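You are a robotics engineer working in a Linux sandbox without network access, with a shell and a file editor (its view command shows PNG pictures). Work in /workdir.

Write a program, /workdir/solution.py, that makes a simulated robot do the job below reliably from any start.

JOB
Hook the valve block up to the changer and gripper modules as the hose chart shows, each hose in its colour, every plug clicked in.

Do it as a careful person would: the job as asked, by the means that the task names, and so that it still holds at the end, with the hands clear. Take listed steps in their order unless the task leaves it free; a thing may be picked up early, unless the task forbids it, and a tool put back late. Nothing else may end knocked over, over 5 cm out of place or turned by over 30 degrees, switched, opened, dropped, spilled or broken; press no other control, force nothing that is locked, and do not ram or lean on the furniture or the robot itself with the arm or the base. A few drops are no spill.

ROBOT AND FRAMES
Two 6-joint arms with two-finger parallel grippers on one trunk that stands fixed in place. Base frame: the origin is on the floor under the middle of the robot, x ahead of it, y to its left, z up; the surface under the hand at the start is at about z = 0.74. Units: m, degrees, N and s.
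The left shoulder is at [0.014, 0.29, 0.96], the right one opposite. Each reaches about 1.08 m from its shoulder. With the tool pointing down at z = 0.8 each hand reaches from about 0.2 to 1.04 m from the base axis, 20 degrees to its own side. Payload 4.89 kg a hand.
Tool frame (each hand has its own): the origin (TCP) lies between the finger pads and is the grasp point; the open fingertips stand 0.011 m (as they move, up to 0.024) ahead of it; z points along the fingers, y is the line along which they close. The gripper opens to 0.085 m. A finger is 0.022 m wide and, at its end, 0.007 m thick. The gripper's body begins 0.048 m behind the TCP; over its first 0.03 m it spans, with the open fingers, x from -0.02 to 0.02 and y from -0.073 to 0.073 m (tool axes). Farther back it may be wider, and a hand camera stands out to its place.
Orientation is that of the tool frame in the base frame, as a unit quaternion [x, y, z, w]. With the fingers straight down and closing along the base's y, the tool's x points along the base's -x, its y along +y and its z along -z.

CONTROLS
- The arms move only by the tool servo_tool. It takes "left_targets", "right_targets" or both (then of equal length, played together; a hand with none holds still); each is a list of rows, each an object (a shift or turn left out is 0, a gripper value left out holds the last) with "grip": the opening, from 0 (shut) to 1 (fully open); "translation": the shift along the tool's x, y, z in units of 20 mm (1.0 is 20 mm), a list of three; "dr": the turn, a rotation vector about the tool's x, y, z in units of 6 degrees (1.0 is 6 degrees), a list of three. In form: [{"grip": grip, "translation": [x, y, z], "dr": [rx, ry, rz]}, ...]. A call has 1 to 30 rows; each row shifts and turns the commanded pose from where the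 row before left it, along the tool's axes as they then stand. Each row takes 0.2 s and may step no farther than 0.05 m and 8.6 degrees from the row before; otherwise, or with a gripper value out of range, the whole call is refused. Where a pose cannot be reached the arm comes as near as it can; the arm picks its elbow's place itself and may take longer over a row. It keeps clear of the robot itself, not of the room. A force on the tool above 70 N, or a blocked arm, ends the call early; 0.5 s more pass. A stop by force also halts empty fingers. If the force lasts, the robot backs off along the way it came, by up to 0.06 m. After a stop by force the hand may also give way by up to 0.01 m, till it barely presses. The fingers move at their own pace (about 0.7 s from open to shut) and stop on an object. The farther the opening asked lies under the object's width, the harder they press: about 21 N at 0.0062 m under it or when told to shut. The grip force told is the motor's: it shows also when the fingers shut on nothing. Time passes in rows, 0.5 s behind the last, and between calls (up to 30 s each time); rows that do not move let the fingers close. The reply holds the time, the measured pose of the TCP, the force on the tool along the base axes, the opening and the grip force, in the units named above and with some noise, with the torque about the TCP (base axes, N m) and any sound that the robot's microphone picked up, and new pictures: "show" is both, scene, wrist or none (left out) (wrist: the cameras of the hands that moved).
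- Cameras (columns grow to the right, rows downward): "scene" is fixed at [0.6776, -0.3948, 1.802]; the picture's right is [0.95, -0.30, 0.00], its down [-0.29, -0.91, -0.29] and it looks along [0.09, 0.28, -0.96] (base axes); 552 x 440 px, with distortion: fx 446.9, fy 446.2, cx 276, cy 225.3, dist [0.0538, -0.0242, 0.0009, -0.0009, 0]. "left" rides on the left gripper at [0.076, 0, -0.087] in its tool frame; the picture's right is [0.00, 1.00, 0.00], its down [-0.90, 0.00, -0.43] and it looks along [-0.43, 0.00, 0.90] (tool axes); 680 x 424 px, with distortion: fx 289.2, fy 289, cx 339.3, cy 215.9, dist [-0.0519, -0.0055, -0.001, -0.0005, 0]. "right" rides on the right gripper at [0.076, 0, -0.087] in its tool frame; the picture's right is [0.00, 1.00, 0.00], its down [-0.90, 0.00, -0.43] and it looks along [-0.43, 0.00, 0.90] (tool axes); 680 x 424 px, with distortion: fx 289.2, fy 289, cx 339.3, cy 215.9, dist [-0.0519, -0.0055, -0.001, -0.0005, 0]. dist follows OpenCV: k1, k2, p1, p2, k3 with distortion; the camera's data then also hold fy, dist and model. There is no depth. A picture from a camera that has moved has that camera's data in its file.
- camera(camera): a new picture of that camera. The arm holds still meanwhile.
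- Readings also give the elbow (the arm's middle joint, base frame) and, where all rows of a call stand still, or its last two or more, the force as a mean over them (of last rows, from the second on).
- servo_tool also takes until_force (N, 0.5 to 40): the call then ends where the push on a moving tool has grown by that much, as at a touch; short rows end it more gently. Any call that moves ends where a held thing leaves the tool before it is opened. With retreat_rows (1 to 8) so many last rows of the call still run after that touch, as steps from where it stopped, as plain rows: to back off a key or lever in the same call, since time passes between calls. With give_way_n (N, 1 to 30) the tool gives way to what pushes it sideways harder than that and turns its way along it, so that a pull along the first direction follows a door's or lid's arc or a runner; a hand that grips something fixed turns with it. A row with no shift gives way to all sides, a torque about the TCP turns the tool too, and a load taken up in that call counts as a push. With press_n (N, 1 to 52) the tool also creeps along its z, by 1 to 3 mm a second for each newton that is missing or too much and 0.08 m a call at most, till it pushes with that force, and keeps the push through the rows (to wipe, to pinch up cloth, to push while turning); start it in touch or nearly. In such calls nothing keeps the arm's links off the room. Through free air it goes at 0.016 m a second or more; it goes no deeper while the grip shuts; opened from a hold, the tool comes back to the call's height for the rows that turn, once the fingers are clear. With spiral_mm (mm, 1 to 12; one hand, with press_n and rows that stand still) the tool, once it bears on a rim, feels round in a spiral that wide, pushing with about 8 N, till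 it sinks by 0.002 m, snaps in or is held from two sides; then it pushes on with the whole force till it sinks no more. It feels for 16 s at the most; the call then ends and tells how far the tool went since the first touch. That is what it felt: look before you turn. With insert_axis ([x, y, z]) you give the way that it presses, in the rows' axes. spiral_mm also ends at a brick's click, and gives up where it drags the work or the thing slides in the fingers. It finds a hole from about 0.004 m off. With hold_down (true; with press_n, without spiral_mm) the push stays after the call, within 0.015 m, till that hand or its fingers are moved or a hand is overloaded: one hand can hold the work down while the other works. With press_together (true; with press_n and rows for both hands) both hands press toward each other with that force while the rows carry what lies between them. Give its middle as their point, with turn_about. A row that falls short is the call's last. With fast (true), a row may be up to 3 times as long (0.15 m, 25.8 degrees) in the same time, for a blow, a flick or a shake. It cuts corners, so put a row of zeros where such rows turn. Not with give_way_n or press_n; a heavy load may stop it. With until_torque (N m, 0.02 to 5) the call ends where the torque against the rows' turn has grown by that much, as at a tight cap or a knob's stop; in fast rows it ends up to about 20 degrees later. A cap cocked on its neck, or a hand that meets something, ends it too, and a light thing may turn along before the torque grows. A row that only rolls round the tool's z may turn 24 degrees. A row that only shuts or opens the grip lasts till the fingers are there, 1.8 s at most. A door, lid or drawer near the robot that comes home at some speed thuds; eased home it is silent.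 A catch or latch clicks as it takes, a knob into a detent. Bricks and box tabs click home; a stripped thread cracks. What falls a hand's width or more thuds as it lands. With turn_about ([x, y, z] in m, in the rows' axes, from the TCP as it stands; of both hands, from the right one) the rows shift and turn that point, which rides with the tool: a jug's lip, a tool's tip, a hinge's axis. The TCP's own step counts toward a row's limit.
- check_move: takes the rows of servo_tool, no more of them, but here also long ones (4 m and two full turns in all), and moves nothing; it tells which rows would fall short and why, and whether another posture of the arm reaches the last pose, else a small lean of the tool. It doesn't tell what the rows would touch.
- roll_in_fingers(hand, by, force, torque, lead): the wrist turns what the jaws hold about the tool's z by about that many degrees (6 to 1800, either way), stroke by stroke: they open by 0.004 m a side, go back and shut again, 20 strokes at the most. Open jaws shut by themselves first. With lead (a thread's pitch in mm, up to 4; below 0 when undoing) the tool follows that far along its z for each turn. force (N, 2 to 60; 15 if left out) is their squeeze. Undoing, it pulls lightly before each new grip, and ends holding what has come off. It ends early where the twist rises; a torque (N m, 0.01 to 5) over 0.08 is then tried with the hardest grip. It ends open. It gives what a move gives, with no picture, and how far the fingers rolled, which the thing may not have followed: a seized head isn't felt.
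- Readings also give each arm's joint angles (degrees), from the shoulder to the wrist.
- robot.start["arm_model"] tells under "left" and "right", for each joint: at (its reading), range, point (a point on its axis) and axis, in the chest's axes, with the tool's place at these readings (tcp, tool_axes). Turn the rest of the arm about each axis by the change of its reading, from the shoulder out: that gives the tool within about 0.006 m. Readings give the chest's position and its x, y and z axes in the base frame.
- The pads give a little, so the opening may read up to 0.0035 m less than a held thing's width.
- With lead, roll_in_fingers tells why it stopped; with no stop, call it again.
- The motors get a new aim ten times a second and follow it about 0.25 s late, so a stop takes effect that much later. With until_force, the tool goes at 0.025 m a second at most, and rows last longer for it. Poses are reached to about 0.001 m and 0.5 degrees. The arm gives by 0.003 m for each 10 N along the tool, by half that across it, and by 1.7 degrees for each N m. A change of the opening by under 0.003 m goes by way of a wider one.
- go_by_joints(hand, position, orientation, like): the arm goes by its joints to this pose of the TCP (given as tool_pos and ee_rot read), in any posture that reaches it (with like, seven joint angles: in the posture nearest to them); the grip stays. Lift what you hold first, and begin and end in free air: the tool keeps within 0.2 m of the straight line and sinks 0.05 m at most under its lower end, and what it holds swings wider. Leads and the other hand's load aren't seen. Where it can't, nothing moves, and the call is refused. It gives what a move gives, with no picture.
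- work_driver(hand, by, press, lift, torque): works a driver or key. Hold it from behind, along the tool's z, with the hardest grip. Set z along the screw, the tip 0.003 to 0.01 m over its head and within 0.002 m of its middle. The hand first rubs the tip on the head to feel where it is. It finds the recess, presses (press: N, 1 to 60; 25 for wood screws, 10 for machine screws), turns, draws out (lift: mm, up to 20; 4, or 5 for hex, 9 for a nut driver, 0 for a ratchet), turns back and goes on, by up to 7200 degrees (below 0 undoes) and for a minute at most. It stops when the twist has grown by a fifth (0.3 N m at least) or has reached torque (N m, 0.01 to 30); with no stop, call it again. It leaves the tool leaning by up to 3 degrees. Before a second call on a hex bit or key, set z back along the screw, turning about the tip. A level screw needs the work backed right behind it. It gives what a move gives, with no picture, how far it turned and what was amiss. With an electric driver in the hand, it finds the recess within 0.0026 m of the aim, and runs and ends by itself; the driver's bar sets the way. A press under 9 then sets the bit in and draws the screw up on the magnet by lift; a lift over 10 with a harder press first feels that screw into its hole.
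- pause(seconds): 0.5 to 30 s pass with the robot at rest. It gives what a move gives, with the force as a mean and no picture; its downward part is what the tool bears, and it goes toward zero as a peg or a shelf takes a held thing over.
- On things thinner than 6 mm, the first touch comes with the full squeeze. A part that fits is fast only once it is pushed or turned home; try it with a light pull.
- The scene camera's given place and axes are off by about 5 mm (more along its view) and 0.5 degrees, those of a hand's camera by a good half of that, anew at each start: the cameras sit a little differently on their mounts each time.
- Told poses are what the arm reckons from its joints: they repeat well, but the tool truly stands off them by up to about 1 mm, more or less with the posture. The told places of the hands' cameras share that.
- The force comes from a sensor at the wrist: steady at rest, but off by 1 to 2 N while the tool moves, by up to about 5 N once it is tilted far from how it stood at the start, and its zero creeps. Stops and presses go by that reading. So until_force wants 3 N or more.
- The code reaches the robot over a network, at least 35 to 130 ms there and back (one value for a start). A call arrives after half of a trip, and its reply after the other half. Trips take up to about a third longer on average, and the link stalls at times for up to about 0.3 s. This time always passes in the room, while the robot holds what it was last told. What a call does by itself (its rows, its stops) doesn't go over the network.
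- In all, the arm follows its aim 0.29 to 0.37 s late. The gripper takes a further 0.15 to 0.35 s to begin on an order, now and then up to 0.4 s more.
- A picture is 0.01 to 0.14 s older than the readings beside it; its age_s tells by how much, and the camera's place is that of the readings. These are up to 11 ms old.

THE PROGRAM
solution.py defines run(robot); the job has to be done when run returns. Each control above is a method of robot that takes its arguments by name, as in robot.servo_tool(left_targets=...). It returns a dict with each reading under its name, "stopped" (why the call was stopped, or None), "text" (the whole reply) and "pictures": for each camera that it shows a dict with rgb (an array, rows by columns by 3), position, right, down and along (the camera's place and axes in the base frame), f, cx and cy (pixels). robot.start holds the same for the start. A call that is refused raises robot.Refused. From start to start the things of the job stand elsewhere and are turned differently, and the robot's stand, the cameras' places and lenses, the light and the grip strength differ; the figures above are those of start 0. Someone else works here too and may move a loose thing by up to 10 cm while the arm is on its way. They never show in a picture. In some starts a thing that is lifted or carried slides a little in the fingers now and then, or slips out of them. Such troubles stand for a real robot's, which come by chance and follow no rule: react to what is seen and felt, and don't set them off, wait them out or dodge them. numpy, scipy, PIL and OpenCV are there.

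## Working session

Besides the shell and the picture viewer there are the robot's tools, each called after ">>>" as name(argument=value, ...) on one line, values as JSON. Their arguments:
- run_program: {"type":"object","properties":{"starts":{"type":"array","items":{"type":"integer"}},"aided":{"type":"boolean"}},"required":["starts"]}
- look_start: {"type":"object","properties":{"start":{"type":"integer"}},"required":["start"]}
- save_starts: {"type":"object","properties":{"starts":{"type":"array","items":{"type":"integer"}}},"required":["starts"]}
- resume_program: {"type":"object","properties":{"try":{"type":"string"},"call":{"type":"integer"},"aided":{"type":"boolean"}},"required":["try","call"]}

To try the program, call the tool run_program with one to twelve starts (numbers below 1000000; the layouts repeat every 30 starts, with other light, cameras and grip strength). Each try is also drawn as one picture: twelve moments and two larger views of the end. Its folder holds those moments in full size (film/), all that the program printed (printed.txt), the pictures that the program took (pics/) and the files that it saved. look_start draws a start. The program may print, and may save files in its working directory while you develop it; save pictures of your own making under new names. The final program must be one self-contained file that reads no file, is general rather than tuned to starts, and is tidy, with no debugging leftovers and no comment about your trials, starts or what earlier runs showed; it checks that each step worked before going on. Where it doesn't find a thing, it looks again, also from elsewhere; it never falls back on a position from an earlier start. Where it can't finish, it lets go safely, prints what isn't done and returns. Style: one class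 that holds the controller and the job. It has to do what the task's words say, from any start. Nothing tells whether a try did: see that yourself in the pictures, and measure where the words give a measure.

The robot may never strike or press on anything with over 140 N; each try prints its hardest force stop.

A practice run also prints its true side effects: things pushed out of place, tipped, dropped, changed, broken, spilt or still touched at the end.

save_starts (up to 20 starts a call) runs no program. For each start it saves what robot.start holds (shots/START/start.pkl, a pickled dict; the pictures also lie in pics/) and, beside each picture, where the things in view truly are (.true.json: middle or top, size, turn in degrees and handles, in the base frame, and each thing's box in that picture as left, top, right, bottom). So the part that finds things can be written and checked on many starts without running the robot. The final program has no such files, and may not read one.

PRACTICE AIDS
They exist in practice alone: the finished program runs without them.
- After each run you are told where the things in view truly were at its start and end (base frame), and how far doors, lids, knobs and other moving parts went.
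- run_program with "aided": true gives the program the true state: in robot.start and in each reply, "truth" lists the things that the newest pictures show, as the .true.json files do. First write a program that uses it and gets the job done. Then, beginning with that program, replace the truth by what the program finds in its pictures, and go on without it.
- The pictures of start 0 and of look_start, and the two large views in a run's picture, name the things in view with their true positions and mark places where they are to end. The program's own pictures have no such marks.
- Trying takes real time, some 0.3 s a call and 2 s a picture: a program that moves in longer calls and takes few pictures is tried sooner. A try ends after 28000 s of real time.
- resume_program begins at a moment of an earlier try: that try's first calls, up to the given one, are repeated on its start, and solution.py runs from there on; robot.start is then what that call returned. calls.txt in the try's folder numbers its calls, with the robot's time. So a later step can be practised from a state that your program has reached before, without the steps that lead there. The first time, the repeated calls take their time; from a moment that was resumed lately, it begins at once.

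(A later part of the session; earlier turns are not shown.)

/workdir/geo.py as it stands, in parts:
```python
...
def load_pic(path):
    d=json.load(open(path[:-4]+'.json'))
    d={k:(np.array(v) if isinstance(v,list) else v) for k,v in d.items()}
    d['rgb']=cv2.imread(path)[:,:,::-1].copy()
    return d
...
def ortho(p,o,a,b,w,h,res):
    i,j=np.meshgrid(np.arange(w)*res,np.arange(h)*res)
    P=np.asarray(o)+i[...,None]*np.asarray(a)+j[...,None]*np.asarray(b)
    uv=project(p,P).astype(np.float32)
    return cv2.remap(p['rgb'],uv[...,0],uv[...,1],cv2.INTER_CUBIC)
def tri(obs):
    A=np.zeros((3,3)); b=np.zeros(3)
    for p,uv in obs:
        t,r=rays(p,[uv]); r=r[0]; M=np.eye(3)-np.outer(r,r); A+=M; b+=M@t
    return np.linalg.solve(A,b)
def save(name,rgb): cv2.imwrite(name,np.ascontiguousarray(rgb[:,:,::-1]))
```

View /workdir/tmp/o1.png

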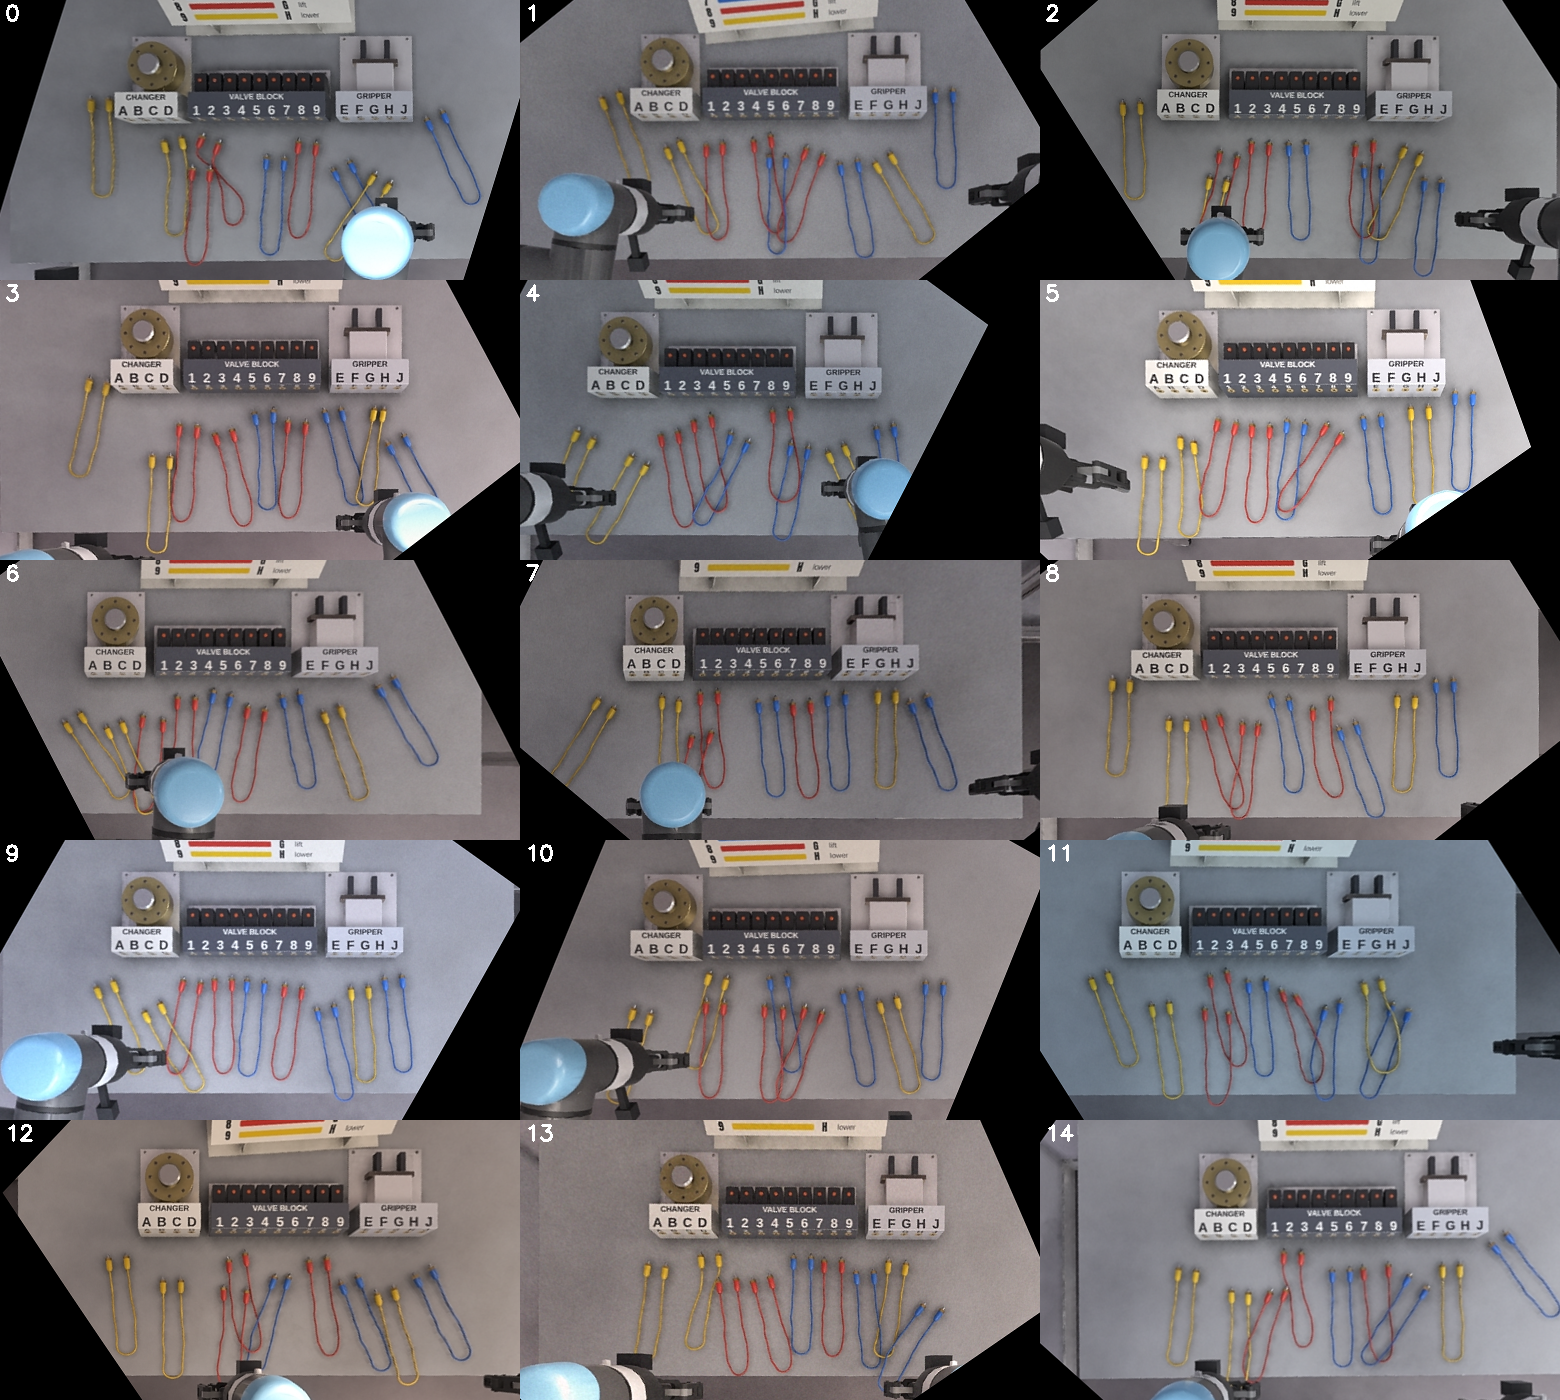

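View /workdir/tmp/o2.png

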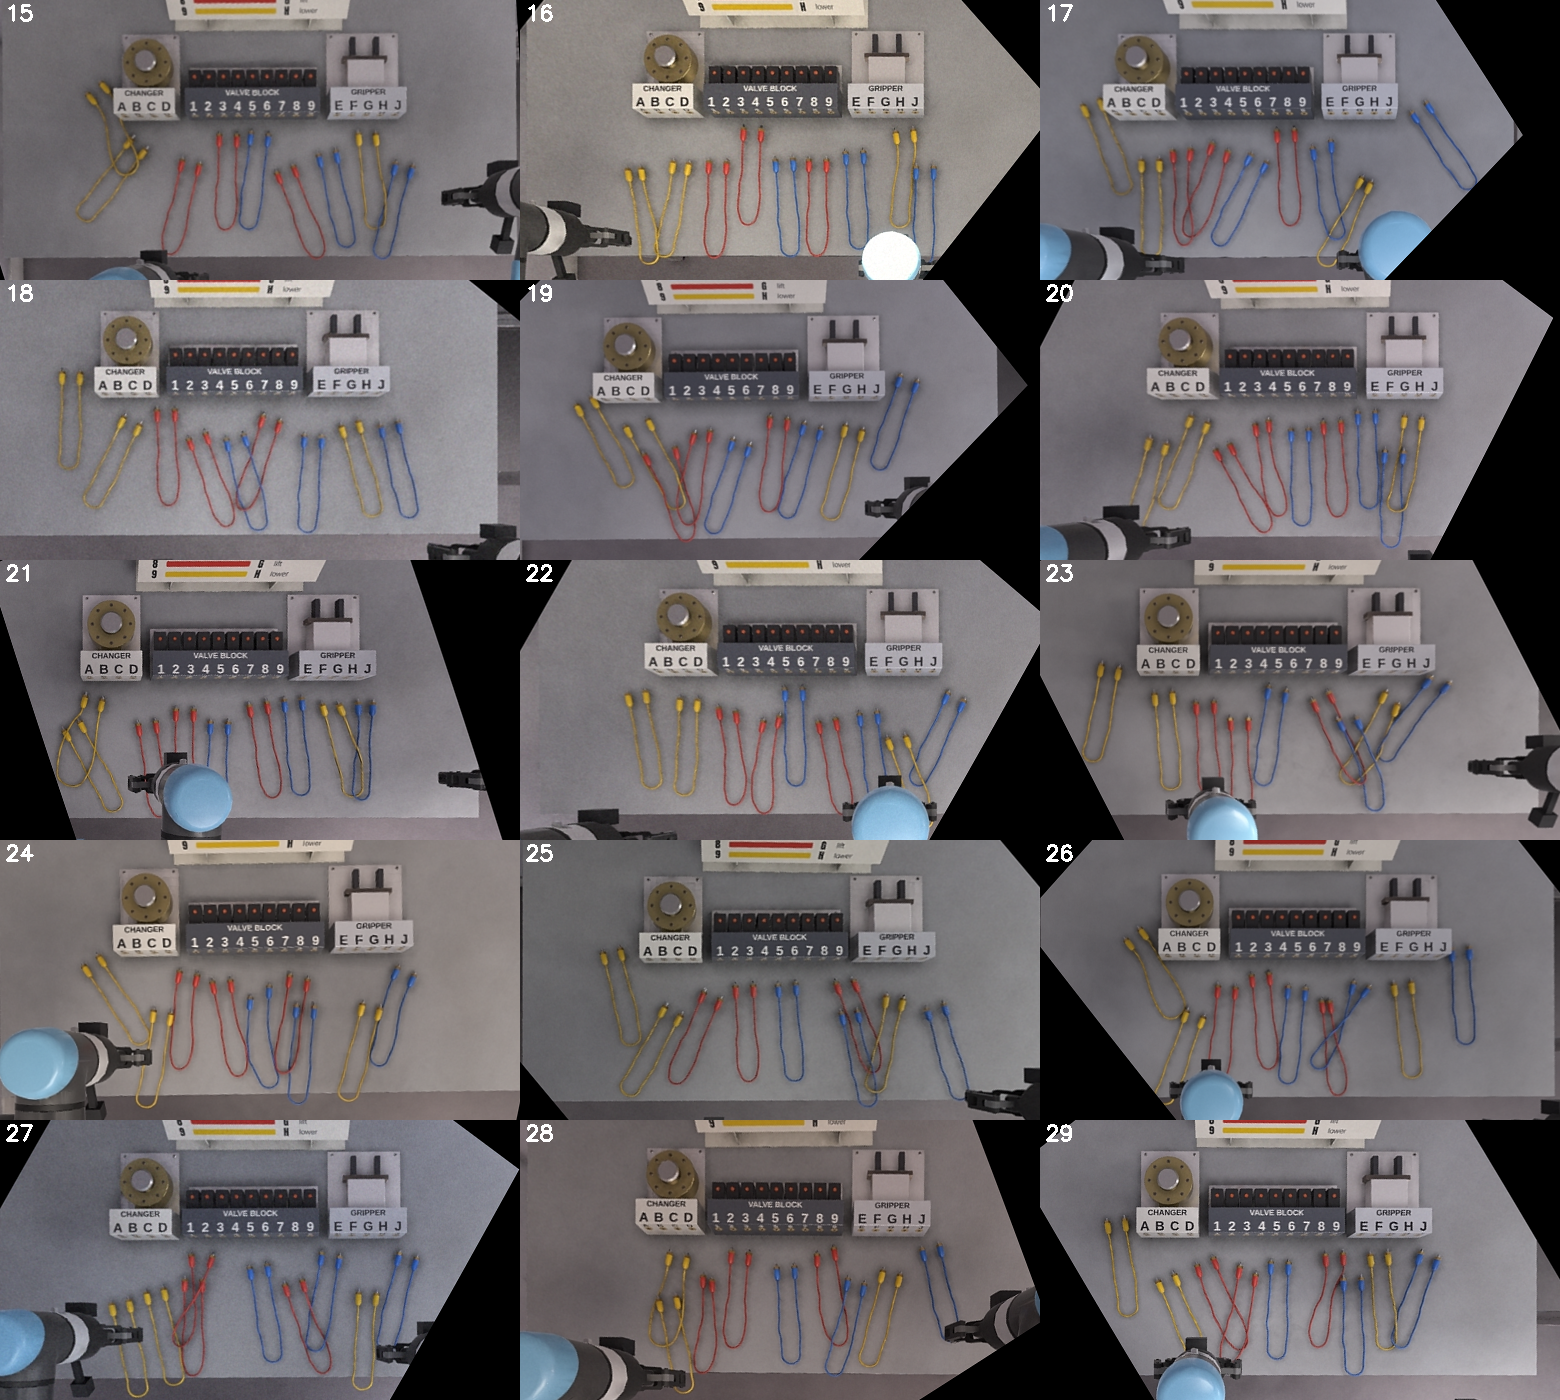

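```bash
cd /workdir; cat > base.py <<'EOF'
import numpy as np, cv2, time
from scipy.spatial.transform import Rotation as Rot
def frame(tilt=0.,yaw=0.):
    return Rot.from_euler('z',yaw,degrees=True)*Rot.from_euler('y',-tilt,degrees=True)*Rot.from_quat([0,1,0,0])
class B:
    def __init__(s,robot):
        s.r=robot; s.last=robot.start
        s.cmd={h:(np.array(robot.start[h+'_tool_pos']),Rot.from_quat(robot.start[h+'_ee_rot'])) for h in('left','right')}
    def pose(s,h): return np.array(s.last[h+'_tool_pos']),Rot.from_quat(s.last[h+'_ee_rot'])
    def rows(s,p0,R0,p1,R1,step=0.04,grip=None,n=None):
        rv=(R0.inv()*R1).as_rotvec()
        n=n or max(1,int(np.ceil(max(np.linalg.norm(p1-p0)/step,np.degrees(np.linalg.norm(rv))/8))))
        out=[]
        for i in range(n):
            Ri=R0*Rot.from_rotvec(rv*i/n)
            r={'translation':list(Ri.inv().apply((p1-p0)/n)/0.02),'dr':list(np.degrees(rv)/n/6)}
            if grip is not None: r['grip']=grip
            out.append(r)
        return out
    def go(s,h,p,R,step=0.04,grip=None,**kw):
        p0,R0=s.pose(h)
        rows=s.rows(p0,R0,np.array(p,float),R,step,grip)
        t=time.time()
        for i in range(0,len(rows),30):
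            s.last=s.r.servo_tool(**{h+'_targets':rows[i:i+30]},**kw)
        q,Q=s.pose(h)
        print(h,'go',np.round(p,4),'err',np.round((q-p)*1000,1),round(np.degrees((Q.inv()*R).magnitude()),2),'F',s.last[h+'_force'],'open',s.last[h+'_opening'],s.last[h+'_finger_force'],'stop',s.last['stopped'],'clk',s.last['clock'],'dt',round(time.time()-t,1),s.last[h+'_joint angles'])
        return s.last
    def pic(s,c):
        t=time.time()
        r=s.r.camera(camera=c); print('pic',c,round(time.time()-t,1),list(r.keys()) if c=='scene' else '')
        return r['pictures'][c]
EOF
cat base.py > solution.py; cat >> solution.py <<'EOF'
def run(robot):
    b=B(robot)
    print(robot.start.keys())
    print(robot.start.get('truth'))
    b.go('right',[0.55,-0.45,1.0],frame(0))
    b.go('left',[0.75,0.05,0.95],frame(0)); b.pic('left')
    b.go('left',[0.82,0.05,0.85],frame(20)); b.pic('left')
    b.go('left',[0.84,0.07,0.80],frame(30)); b.pic('left')
    b.go('left',[0.84,0.26,0.80],frame(30)); b.pic('left')
    b.go('left',[0.84,0.26,0.80],frame(45)); b.pic('left')
    b.go('left',[0.84,0.26,0.80],frame(30),grip=0.3); b.pic('left')
    b.go('left',[0.785,0.125,0.80],frame(30),grip=1); b.pic('left')
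    b.go('left',[0.785,0.125,0.80],frame(0),grip=1); b.pic('left')
    b.go('left',[0.85,0.05,1.0],frame(50)); b.pic('left')
    b.go('left',[0.6,0.35,1.0],frame(0)); b.pic('scene')
    b.go('right',[0.84,-0.28,0.80],frame(30)); b.pic('right')
    print(b.last['text'])
    b.go('right',[0.55,-0.45,1.0],frame(0))
EOF
```

```text
(no output)
```

>>> run_program(starts=[0], aided=true)

```text
start 0: the program ran to its end; ended at 26 s after 24 calls; force stops 0; side effects: none; picture: runs/003_start0/film.png
truly, at the start (base frame, m): blue hose middle [0.677, -0.047, 0.743]; blue plug middle [0.808, -0.036, 0.747], turned -94.0 degrees; blue plug middle [0.804, -0.079, 0.747], turned -94.0 degrees; red hose middle [0.651, 0.137, 0.743]; red plug middle [0.782, 0.148, 0.747], turned -95.0 degrees; red plug middle [0.778, 0.104, 0.747], turned -95.0 degrees; yellow hose middle [0.823, 0.37, 0.743]; yellow plug middle [0.953, 0.394, 0.747], turned -89.0 degrees; yellow plug middle [0.953, 0.349, 0.747], turned -89.0 degrees; blue hose middle [0.791, -0.513, 0.743]; blue plug middle [0.901, -0.439, 0.747], turned -66.0 degrees; blue plug middle [0.919, -0.479, 0.747], turned -66.0 degrees; red hose middle [0.741, 0.073, 0.743]; red plug middle [0.862, 0.125, 0.747], turned -112.0 degrees; red plug middle [0.845, 0.084, 0.747], turned -112.0 degrees; yellow hose middle [0.726, 0.187, 0.743]
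truly, at the end (base frame, m): blue hose middle [0.677, -0.047, 0.743]; blue plug middle [0.808, -0.036, 0.747], turned -94.0 degrees; blue plug middle [0.804, -0.079, 0.747], turned -94.0 degrees; red hose middle [0.651, 0.137, 0.743]; red plug middle [0.782, 0.148, 0.747], turned -95.0 degrees; red plug middle [0.778, 0.104, 0.747], turned -95.0 degrees; yellow hose middle [0.823, 0.37, 0.743]; yellow plug middle [0.953, 0.394, 0.747], turned -89.0 degrees; yellow plug middle [0.953, 0.349, 0.747], turned -89.0 degrees; blue hose middle [0.791, -0.513, 0.743]; blue plug middle [0.901, -0.439, 0.747], turned -66.0 degrees; blue plug middle [0.919, -0.479, 0.747], turned -66.0 degrees; red hose middle [0.741, 0.073, 0.743]; red plug middle [0.862, 0.125, 0.747], turned -112.0 degrees; red plug middle [0.845, 0.084, 0.747], turned -112.0 degrees; yellow hose middle [0.726, 0.187, 0.743]
0.07 0.8 ] err [ 0.3 -0.4 -0.1] 0.26 F [-0.6, -0.6, 0.2] open 0.0851 0.0 stop None clk 6.4 dt 1.2 [17.6, 53.9, 0.0, 75.6, 158.5, 98.5, 15.4]
pic left 1.4 
left go [0.84 0.26 0.8 ] err [-0.5 -0.2 -0.2] 0.41 F [-0.7, -0.5, -0.4] open 0.0851 0.1 stop None clk 8.1 dt 2.0 [2.2, 47.3, 0.0, 90.1, 167.4, 91.0, 2.3]
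pic left 1.6 
left go [0.84 0.26 0.8 ] err [0.3 0.1 0.8] 0.33 F [-0.8, -0.6, 0.5] open 0.0851 0.0 stop None clk 9.5 dt 1.3 [2.5, 50.8, 0.0, 95.9, 191.4, 91.9, 1.5]
pic left 1.7 
left go [0.84 0.26 0.8 ] err [-0.1 -0.2  0. ] 0.28 F [-0.7, -0.5, -0.4] open 0.0252 0.0 stop None clk 11.3 dt 1.2 [2.3, 47.4, 0.0, 90.2, 167.7, 91.1, 1.7]
pic left 2.2 
left go [0.785 0.125 0.8  ] err [0.2 0.2 0. ] 0.27 F [-0.9, 0.4, 0.6] open 0.0851 0.0 stop None clk 13.5 dt 2.4 [14.6, 46.6, 0.0, 91.2, 166.9, 97.3, 12.8]
pic left 1.5 
left go [0.785 0.125 0.8  ] err [ 0.4  0.6 -0.3] 0.16 F [0.0, -0.1, -0.7] open 0.0851 0.1 stop None clk 15.1 dt 1.6 [12.2, 50.4, 0.0, 68.4, 118.9, 90.0, 12.3]
pic left 1.6 
left go [0.85 0.05 1.  ] err [0.5 0.  1.2] 0.46 F [-1.2, -0.2, 0.0] open 0.0851 0.2 stop None clk 17.3 dt 2.5 [20.5, 42.5, 0.0, 76.5, 166.7, 105.5, 13.7]
pic left 2.1 
left go [0.6  0.35 1.  ] err [ 0.5  0.4 -2.8] 0.71 F [-0.4, -0.2, 0.3] open 0.0851 0.1 stop None clk 20.0 dt 3.1 [-7.0, 8.2, 0.0, 103.1, 111.8, 89.7, -7.2]
pic scene 1.4 ['stopped', 'text', 'taken', 'truth', 'pictures']
right go [ 0.84 -0.28  0.8 ] err [-0.6  0.3 -0.7] 0.65 F [0.0, -0.6, 2.2] open 0.0851 0.0 stop None clk 22.8 dt 2.1 [0.4, 46.9, 0.0, 90.9, 167.4, 89.8, 0.5]
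pic right 1.1 
clock: 22.8
left_tool_pos: [0.6007, 0.3506, 0.9972]
left_ee_rot: [0.002, 1.0, -0.001, 0.003]
left_force: [-0.1, -0.5, -0.2]
left_ft_torque: [0.07, -0.01, 0.0]
left_opening: 0.0851
left_finger_force: 0.1
left_joint angles: [-7.0, 8.3, 0.0, 102.9, 111.5, 89.8, -7.2]
left_elbow: [0.1221, 0.421, 1.3809]
right_tool_pos: [0.8394, -0.2797, 0.7993]
right_ee_rot: [0.0, 0.967, 0.004, 0.255]
right_force: [0.0, -0.6, 2.2]
right_ft_torque: [0.06, 0.14, 0.02]
right_opening: 0.0851
right_finger_force: 0.0
right_joint angles: [0.4, 46.9, 0.0, 90.9, 167.4, 89.8, 0.5]
right_elbow: [0.37, -0.411, 1.25]
right joints allow a turn about the tool's z of: [170.0, -170.0]
chest position: [0.0001, 0.0002, 0.9601]
chest axes: [[1.0, 0.0001, -0.0001], [-0.0001, 1.0, -0.0001], [0.0001, 0.0001, 1.0]]
right go [ 0.55 -0.45  1.  ] err [-1.8  1.7 -0.6] 0.47 F [0.2, 0.1, 0.4] open 0.0851 0.0 stop None clk 25.7 dt 2.9 [-19.3, 0.5, 0.0, 111.2, 112.1, 89.8, -19.2]
```

```bash
cd /workdir; ls runs/003_start0 runs/003_start0/pics; cat runs/003_start0/calls.txt | head -30; head -c 600 runs/003_start0/printed.txt; python3 -c "
from geo import *
import glob
fs=sorted(glob.glob('runs/003_start0/pics/*left.png'))
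print(fs)
ims=[cv2.imread(f) for f in fs[-9:]]
cv2.imwrite('tmp/a.png',np.vstack([np.hstack(ims[i:i+2]) for i in range(0,4,2)]))
cv2.imwrite('tmp/b.png',np.vstack([np.hstack(ims[i:i+2]) for i in range(5,9,2)]))
"
```

```text
runs/003_start0:
calls.txt
film
film.png
pics
printed.txt
solution.py

runs/003_start0/pics:
000_left.json
000_left.png
000_right.json
000_right.png
000_scene.json
000_scene.png
003_left.json
003_left.png
006_left.json
006_left.png
008_left.json
008_left.png
010_left.json
010_left.png
012_left.json
012_left.png
015_left.json
015_left.png
017_left.json
017_left.png
019_left.json
019_left.png
022_left.json
022_left.png
024_scene.json
024_scene.png
026_right.json
026_right.png
1 1.5 s servo_tool
2 3.6 s servo_tool
3 3.7 s camera
4 5.2 s servo_tool
5 5.2 s camera
6 6.4 s servo_tool
7 6.4 s camera
8 8.1 s servo_tool
9 8.2 s camera
10 9.5 s servo_tool
11 9.5 s camera
12 11.3 s servo_tool
13 11.4 s camera
14 13.5 s servo_tool
15 13.6 s camera
16 15.1 s servo_tool
17 15.2 s camera
18 17.3 s servo_tool
19 17.3 s camera
20 20.0 s servo_tool
21 20.1 s camera
22 22.8 s servo_tool
23 22.8 s camera
24 25.7 s servo_tool
dict_keys(['stopped', 'text', 'clock', 'left_tool_pos', 'left_ee_rot', 'left_force', 'left_ft_torque', 'left_opening', 'left_finger_force', 'left_joint angles', 'left_elbow', 'right_tool_pos', 'right_ee_rot', 'right_force', 'right_ft_torque', 'right_opening', 'right_finger_force', 'right_joint angles', 'right_elbow', 'chest position', 'chest axes', 'truth', 'pictures', 'arm_model'])
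[{'name': 'blue hose', 'centre': [0.677, -0.047, 0.743], 'corners': [[0.58, -0.056, 0.742], [0.785, -0.078, 0.747], [0.788, -0.034, 0.747], [0.583, -0.024, 0.742]], 'top_z': 0.747}, {'name': 'blue plug', 'centre': ['runs/003_start0/pics/000_left.png', 'runs/003_start0/pics/003_left.png', 'runs/003_start0/pics/006_left.png', 'runs/003_start0/pics/008_left.png', 'runs/003_start0/pics/010_left.png', 'runs/003_start0/pics/012_left.png', 'runs/003_start0/pics/015_left.png', 'runs/003_start0/pics/017_left.png', 'runs/003_start0/pics/019_left.png', 'runs/003_start0/pics/022_left.png']
```

View /workdir/tmp/a.png

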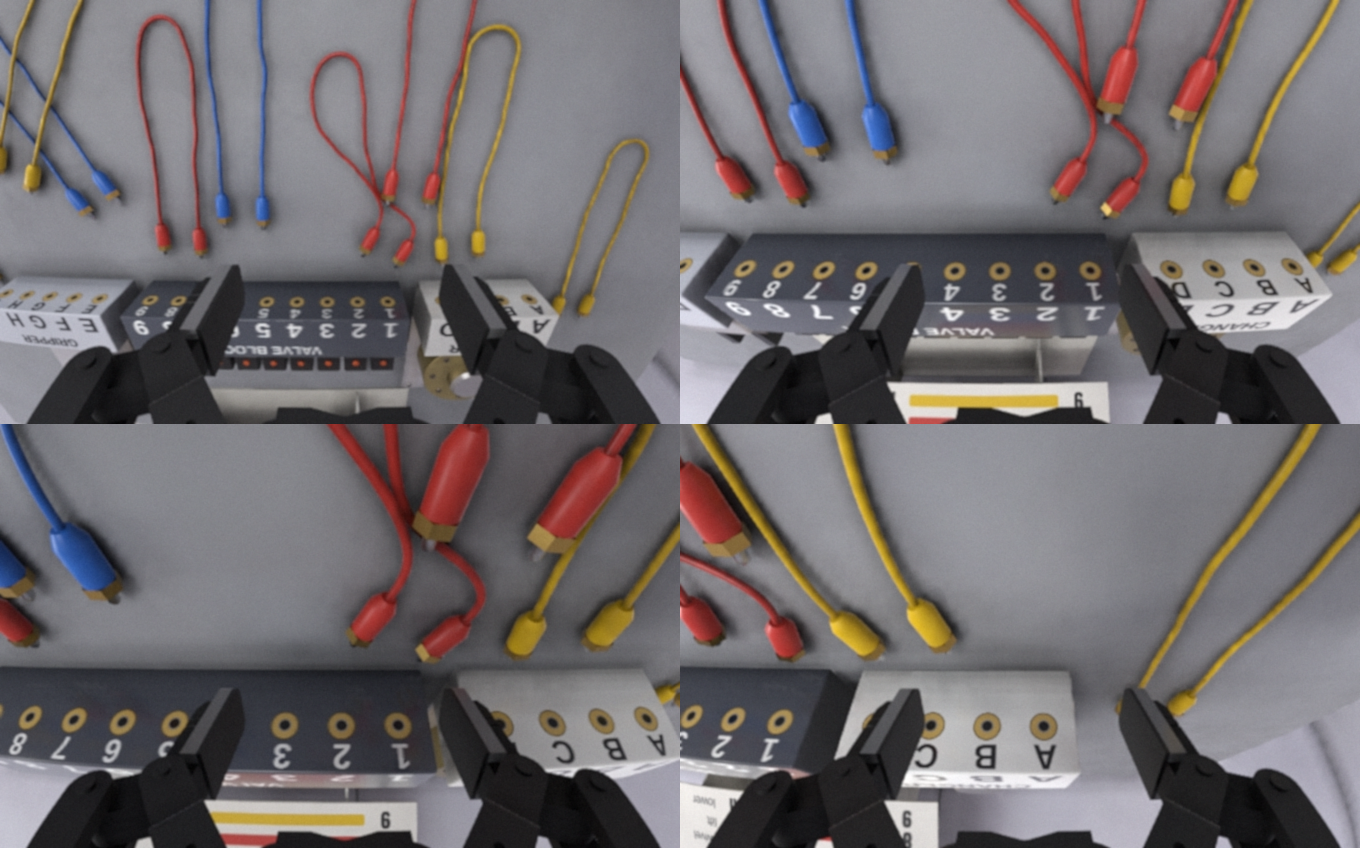

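View /workdir/tmp/b.png

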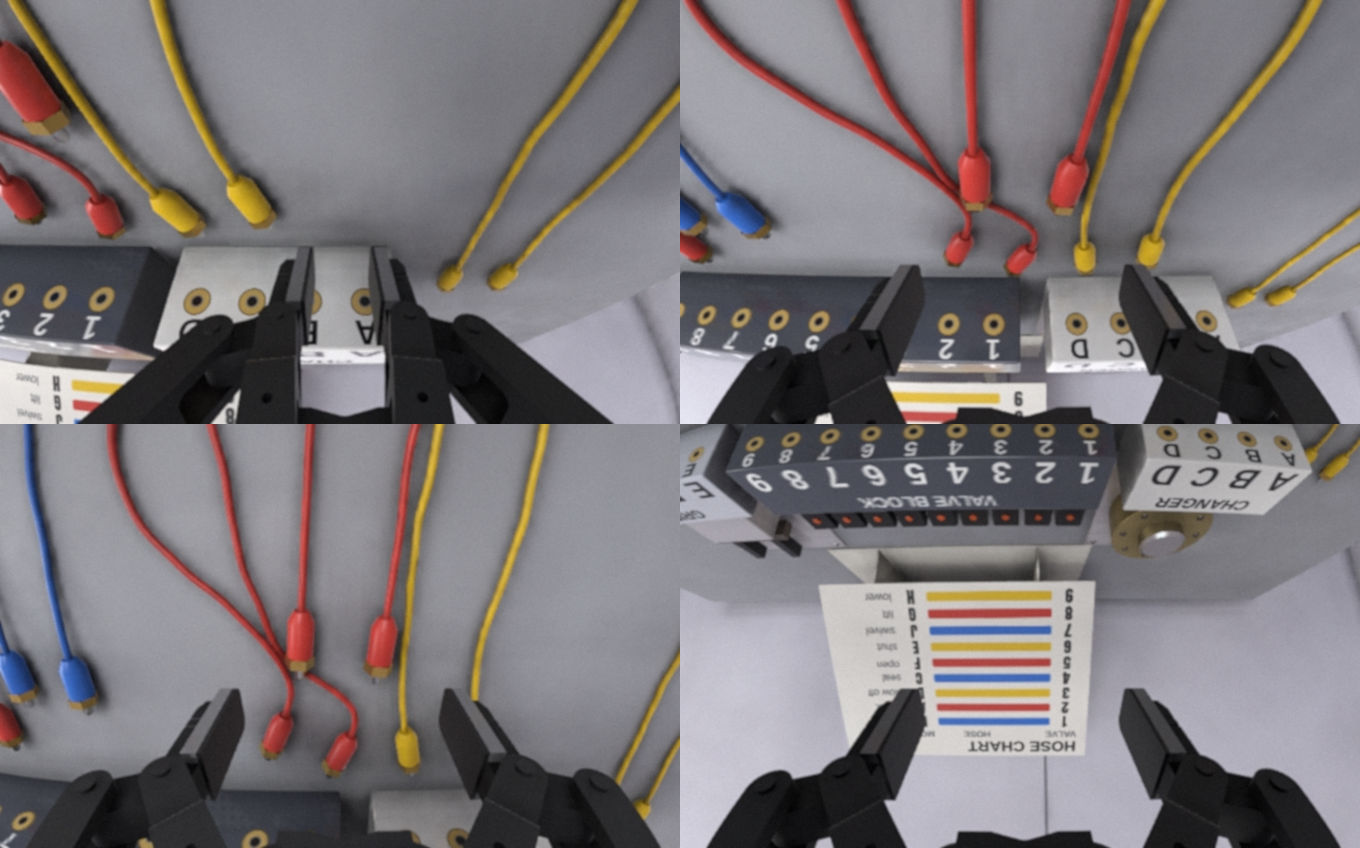

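```bash
cd /workdir; python3 -c "
from geo import *
d='runs/003_start0/pics/'
P={k:load_pic(d+k+'.png') for k in ['003_left','006_left','008_left','010_left','012_left','017_left','019_left','022_left','026_right']}
a=tri([(P['006_left'],(1090-680,270.5)),(P['008_left'],(398,725-424)),(P['010_left'],(779-680,721-424)),(P['003_left'],(388,302))]);print(a)
print(tri([(P['006_left'],(1046-680,270.5)),(P['008_left'],(341,725-424)),(P['010_left'],(734-680,719-424))]))
print(tri([(P['006_left'],(1293-680,266)),(P['008_left'],(647,718-424)),(P['010_left'],(1043-680,726-424))]))
print('top front corner',tri([(P['006_left'],(1115-680,307)),(P['008_left'],(436,772-424))]))
print('bot front corner',tri([(P['006_left'],(1103-680,234)),(P['008_left'],(420,671-424))]))
ims=[]
for k in ['006_left','008_left','010_left','026_right']:
    ims.append(ortho(P[k],[a[0],0.36,0.83],[0,-1,0],[0,0,-1],1560,200,0.0005))
ims.append(np.hstack([ortho(P[k],[0.82,0.17,0.747],[0,-1,0],[-1,0,0],780,600,0.000125) for k in ['019_left','017_left']]))
save('tmp/a.png',np.vstack(ims))
"

```

```text
[0.90731034 0.10599674 0.77935233]
[0.90853111 0.07125578 0.77902456]
[0.90641421 0.27546827 0.77907633]
top front corner [0.91694087 0.12488395 0.80494285]
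bot front corner [0.90859696 0.12467409 0.74064695]
```

View /workdir/tmp/a.png

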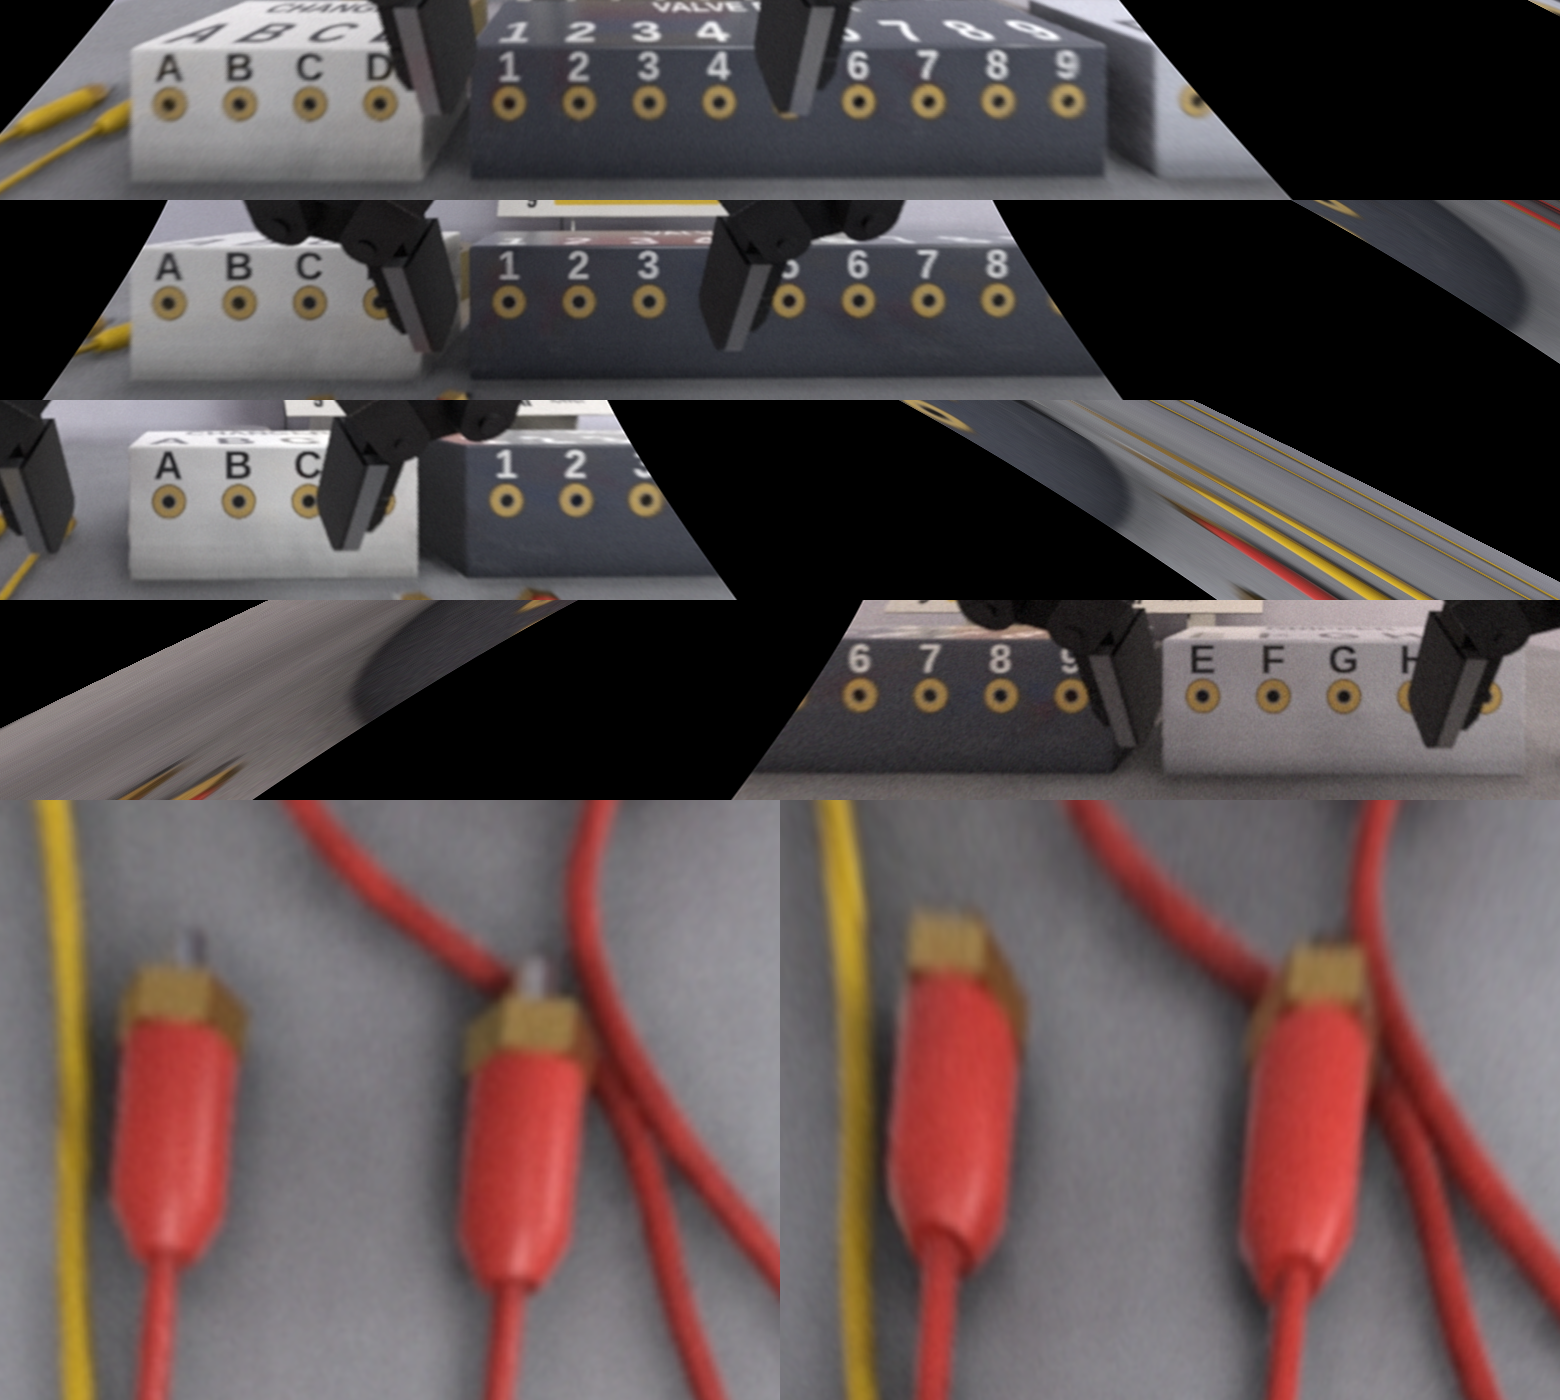

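```bash
cd /workdir; cat base.py > solution.py; cat >> solution.py <<'EOF'
def run(robot):
    b=B(robot)
    T=20
    def look_at(eye,at):
        # tool pose whose camera sits at eye and looks at the point
        eye=np.array(eye); al=np.array(at)-eye; al/=np.linalg.norm(al)
        rt=np.cross([0,0,1],al); rt/=np.linalg.norm(rt); dn=np.cross(al,rt)
        Rc=np.c_[rt,dn,al]; Rt=np.array([[0,1,0],[-0.9024,0,-0.4307],[-0.4307,0,0.9024]]).T
        R=Rot.from_matrix(Rc@Rt.T)
        return eye-R.apply([0.076,0,-0.087]),R
    def tcp_for(c,R,yaw,back=0.003):
        d=np.array([np.cos(np.radians(yaw)),np.sin(np.radians(yaw)),0])
        return np.array(c)-back*d+R.apply(-G)
    th=np.radians(T)
    # grip point in tool axes
    G=np.array([0.002,0,0.0235-(0.0055-0.009*np.sin(th))/np.cos(th)])
    print(G)
    p,R=look_at([0.80,-0.27,0.90],[0.86,0,0.76]); 
    b.go('right',[0.7,-0.3,1.0],R)
    b.go('right',p,R)
    R=frame(T,-4); c=np.array([0.808,-0.036,0.747])
    p=tcp_for(c,R,-4)
    b.go('left',p+[0,0,0.06],R,grip=0.35); b.pic('left')
    b.go('left',p,R,step=0.015); b.pic('left')
    b.go('left',p,R,grip=0); print(b.last['text']); b.pic('left')
    b.go('left',p+[0,0,0.033],R,step=0.01); b.pic('left');b.pic('right')
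    R=frame(T,0)
    port=np.array([0.908,0.001,0.780])
    p=tcp_for(port-[0.021,0,0],R,0)
    b.go('left',p-[0.01,0,0],R,step=0.02); b.pic('left');b.pic('right')
    print(b.last['truth'])
    for i in range(-3,14):
        b.go('left',p+[0.001*i,0,0],R,step=0.02)
        print([l for l in b.last['text'].split('\n') if not l.startswith(('left_','right_','chest','clock'))], b.last['left_ft_torque'])
        if b.last['left_force'][0]<-25: break
    b.pic('left');b.pic('right');b.pic('scene')
    print(b.last['text'])
EOF
```

```text
(no output)
```

>>> run_program(starts=[0], aided=true)

```text
start 0: the program ran to its end; ended at 27 s after 31 calls; force stops 0; side effects: ah blue hose1 a is still touched; picture: runs/004_start0/film.png
truly, at the start (base frame, m): blue hose middle [0.677, -0.047, 0.743]; blue plug middle [0.808, -0.036, 0.747], turned -94.0 degrees; blue plug middle [0.804, -0.079, 0.747], turned -94.0 degrees; red hose middle [0.651, 0.137, 0.743]; red plug middle [0.782, 0.148, 0.747], turned -95.0 degrees; red plug middle [0.778, 0.104, 0.747], turned -95.0 degrees; yellow hose middle [0.823, 0.37, 0.743]; yellow plug middle [0.953, 0.394, 0.747], turned -89.0 degrees; yellow plug middle [0.953, 0.349, 0.747], turned -89.0 degrees; blue hose middle [0.791, -0.513, 0.743]; blue plug middle [0.901, -0.439, 0.747], turned -66.0 degrees; blue plug middle [0.919, -0.479, 0.747], turned -66.0 degrees; red hose middle [0.741, 0.073, 0.743]; red plug middle [0.862, 0.125, 0.747], turned -112.0 degrees; red plug middle [0.845, 0.084, 0.747], turned -112.0 degrees; yellow hose middle [0.726, 0.187, 0.743]
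truly, at the end (base frame, m): blue hose middle [0.744, -0.005, 0.751]; blue plug middle [0.894, 0.001, 0.779], turned -92.0 degrees; blue plug middle [0.831, -0.096, 0.747], turned -109.0 degrees; red hose middle [0.651, 0.137, 0.743]; red plug middle [0.782, 0.148, 0.747], turned -95.0 degrees; red plug middle [0.778, 0.104, 0.747], turned -95.0 degrees; yellow hose middle [0.823, 0.37, 0.743]; yellow plug middle [0.953, 0.394, 0.747], turned -89.0 degrees; yellow plug middle [0.953, 0.349, 0.747], turned -89.0 degrees; blue hose middle [0.791, -0.513, 0.743]; blue plug middle [0.901, -0.439, 0.747], turned -66.0 degrees; blue plug middle [0.919, -0.479, 0.747], turned -66.0 degrees; red hose middle [0.741, 0.073, 0.743]; red plug middle [0.862, 0.125, 0.747], turned -112.0 degrees; red plug middle [0.845, 0.084, 0.747], turned -112.0 degrees; yellow hose middle [0.726, 0.187, 0.743]
["left joints allow a turn about the tool's z of: [190.0, -150.0]"] [-0.15, -0.03, -0.21]
left go [0.8837 0.001  0.8003] err [-0.2 -0.7  0.3] 0.19 F [-10.9, -13.5, 4.1] open 0.014 20.8 stop None clk 22.5 dt 0.8 [20.4, 64.3, 0.0, 48.0, 131.3, 96.7, 19.2]
["left joints allow a turn about the tool's z of: [190.0, -150.0]", 'heard: snap'] [-0.25, -0.06, -0.3]
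left go [0.8847 0.001  0.8003] err [ 0.4 -0.5  0.5] 0.47 F [-11.2, -14.5, 4.7] open 0.014 20.5 stop None clk 23.4 dt 1.2 [20.3, 64.7, 0.0, 47.1, 130.3, 96.4, 19.3]
["left joints allow a turn about the tool's z of: [190.0, -150.0]"] [-0.35, -0.02, -0.34]
left go [0.8857 0.001  0.8003] err [-0.8 -0.5  0.3] 0.23 F [-12.4, -15.4, 5.6] open 0.014 20.6 stop None clk 24.3 dt 1.6 [20.3, 64.5, 0.0, 47.6, 131.1, 96.5, 19.3]
["left joints allow a turn about the tool's z of: [190.0, -150.0]"] [-0.29, 0.05, -0.29]
left go [0.8867 0.001  0.8003] err [-1.8 -0.7  0.2] 0.26 F [-16.3, -15.7, 6.2] open 0.014 21.1 stop None clk 25.2 dt 0.9 [20.5, 64.7, 0.0, 47.2, 130.7, 97.0, 19.3]
["left joints allow a turn about the tool's z of: [190.0, -150.0]"] [-0.33, 0.09, -0.28]
left go [0.8877 0.001  0.8003] err [-1.2 -0.5  0.6] 0.6 F [-20.8, -17.4, 8.1] open 0.0144 21.0 stop None clk 26.1 dt 0.9 [20.3, 65.0, 0.0, 46.4, 129.7, 96.4, 19.2]
["left joints allow a turn about the tool's z of: [190.0, -150.0]"] [-0.26, 0.25, -0.25]
left go [0.8887 0.001  0.8003] err [-2.4 -0.6  0.4] 0.08 F [-26.0, -16.1, 10.2] open 0.0144 20.3 stop None clk 27.0 dt 1.0 [20.3, 64.9, 0.0, 46.7, 130.3, 96.7, 19.2]
["left joints allow a turn about the tool's z of: [190.0, -150.0]"] [-0.3, 0.42, -0.24]
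pic left 1.1 
pic right 0.9 
pic scene 0.7 ['stopped', 'text', 'taken', 'truth', 'pictures']
clock: 27.0
left_tool_pos: [0.8863, 0.0004, 0.8007]
left_ee_rot: [0.0, 0.985, 0.0, 0.173]
left_force: [-26.0, -16.1, 10.2]
left_ft_torque: [-0.3, 0.42, -0.24]
left_opening: 0.0144
left_finger_force: 20.3
left_joint angles: [20.3, 64.9, 0.0, 46.7, 130.3, 96.7, 19.2]
left_elbow: [0.4192, 0.2801, 1.1402]
right_tool_pos: [0.823, -0.159, 0.8777]
right_ee_rot: [-0.592, 0.739, 0.201, 0.251]
right_force: [0.4, 0.5, 2.3]
right_ft_torque: [-0.31, 0.13, 0.0]
right_opening: 0.0851
right_finger_force: 0.2
right_joint angles: [-1.3, 44.5, 0.0, 77.7, 130.7, 53.3, -75.9]
right_elbow: [0.3579, -0.42, 1.2632]
left joints allow a turn about the tool's z of: [190.0, -150.0]
chest position: [-0.0006, -0.0003, 0.96]
chest axes: [[1.0, 0.0, 0.0009], [0.0, 1.0, 0.0004], [-0.0009, -0.0004, 1.0]]
```

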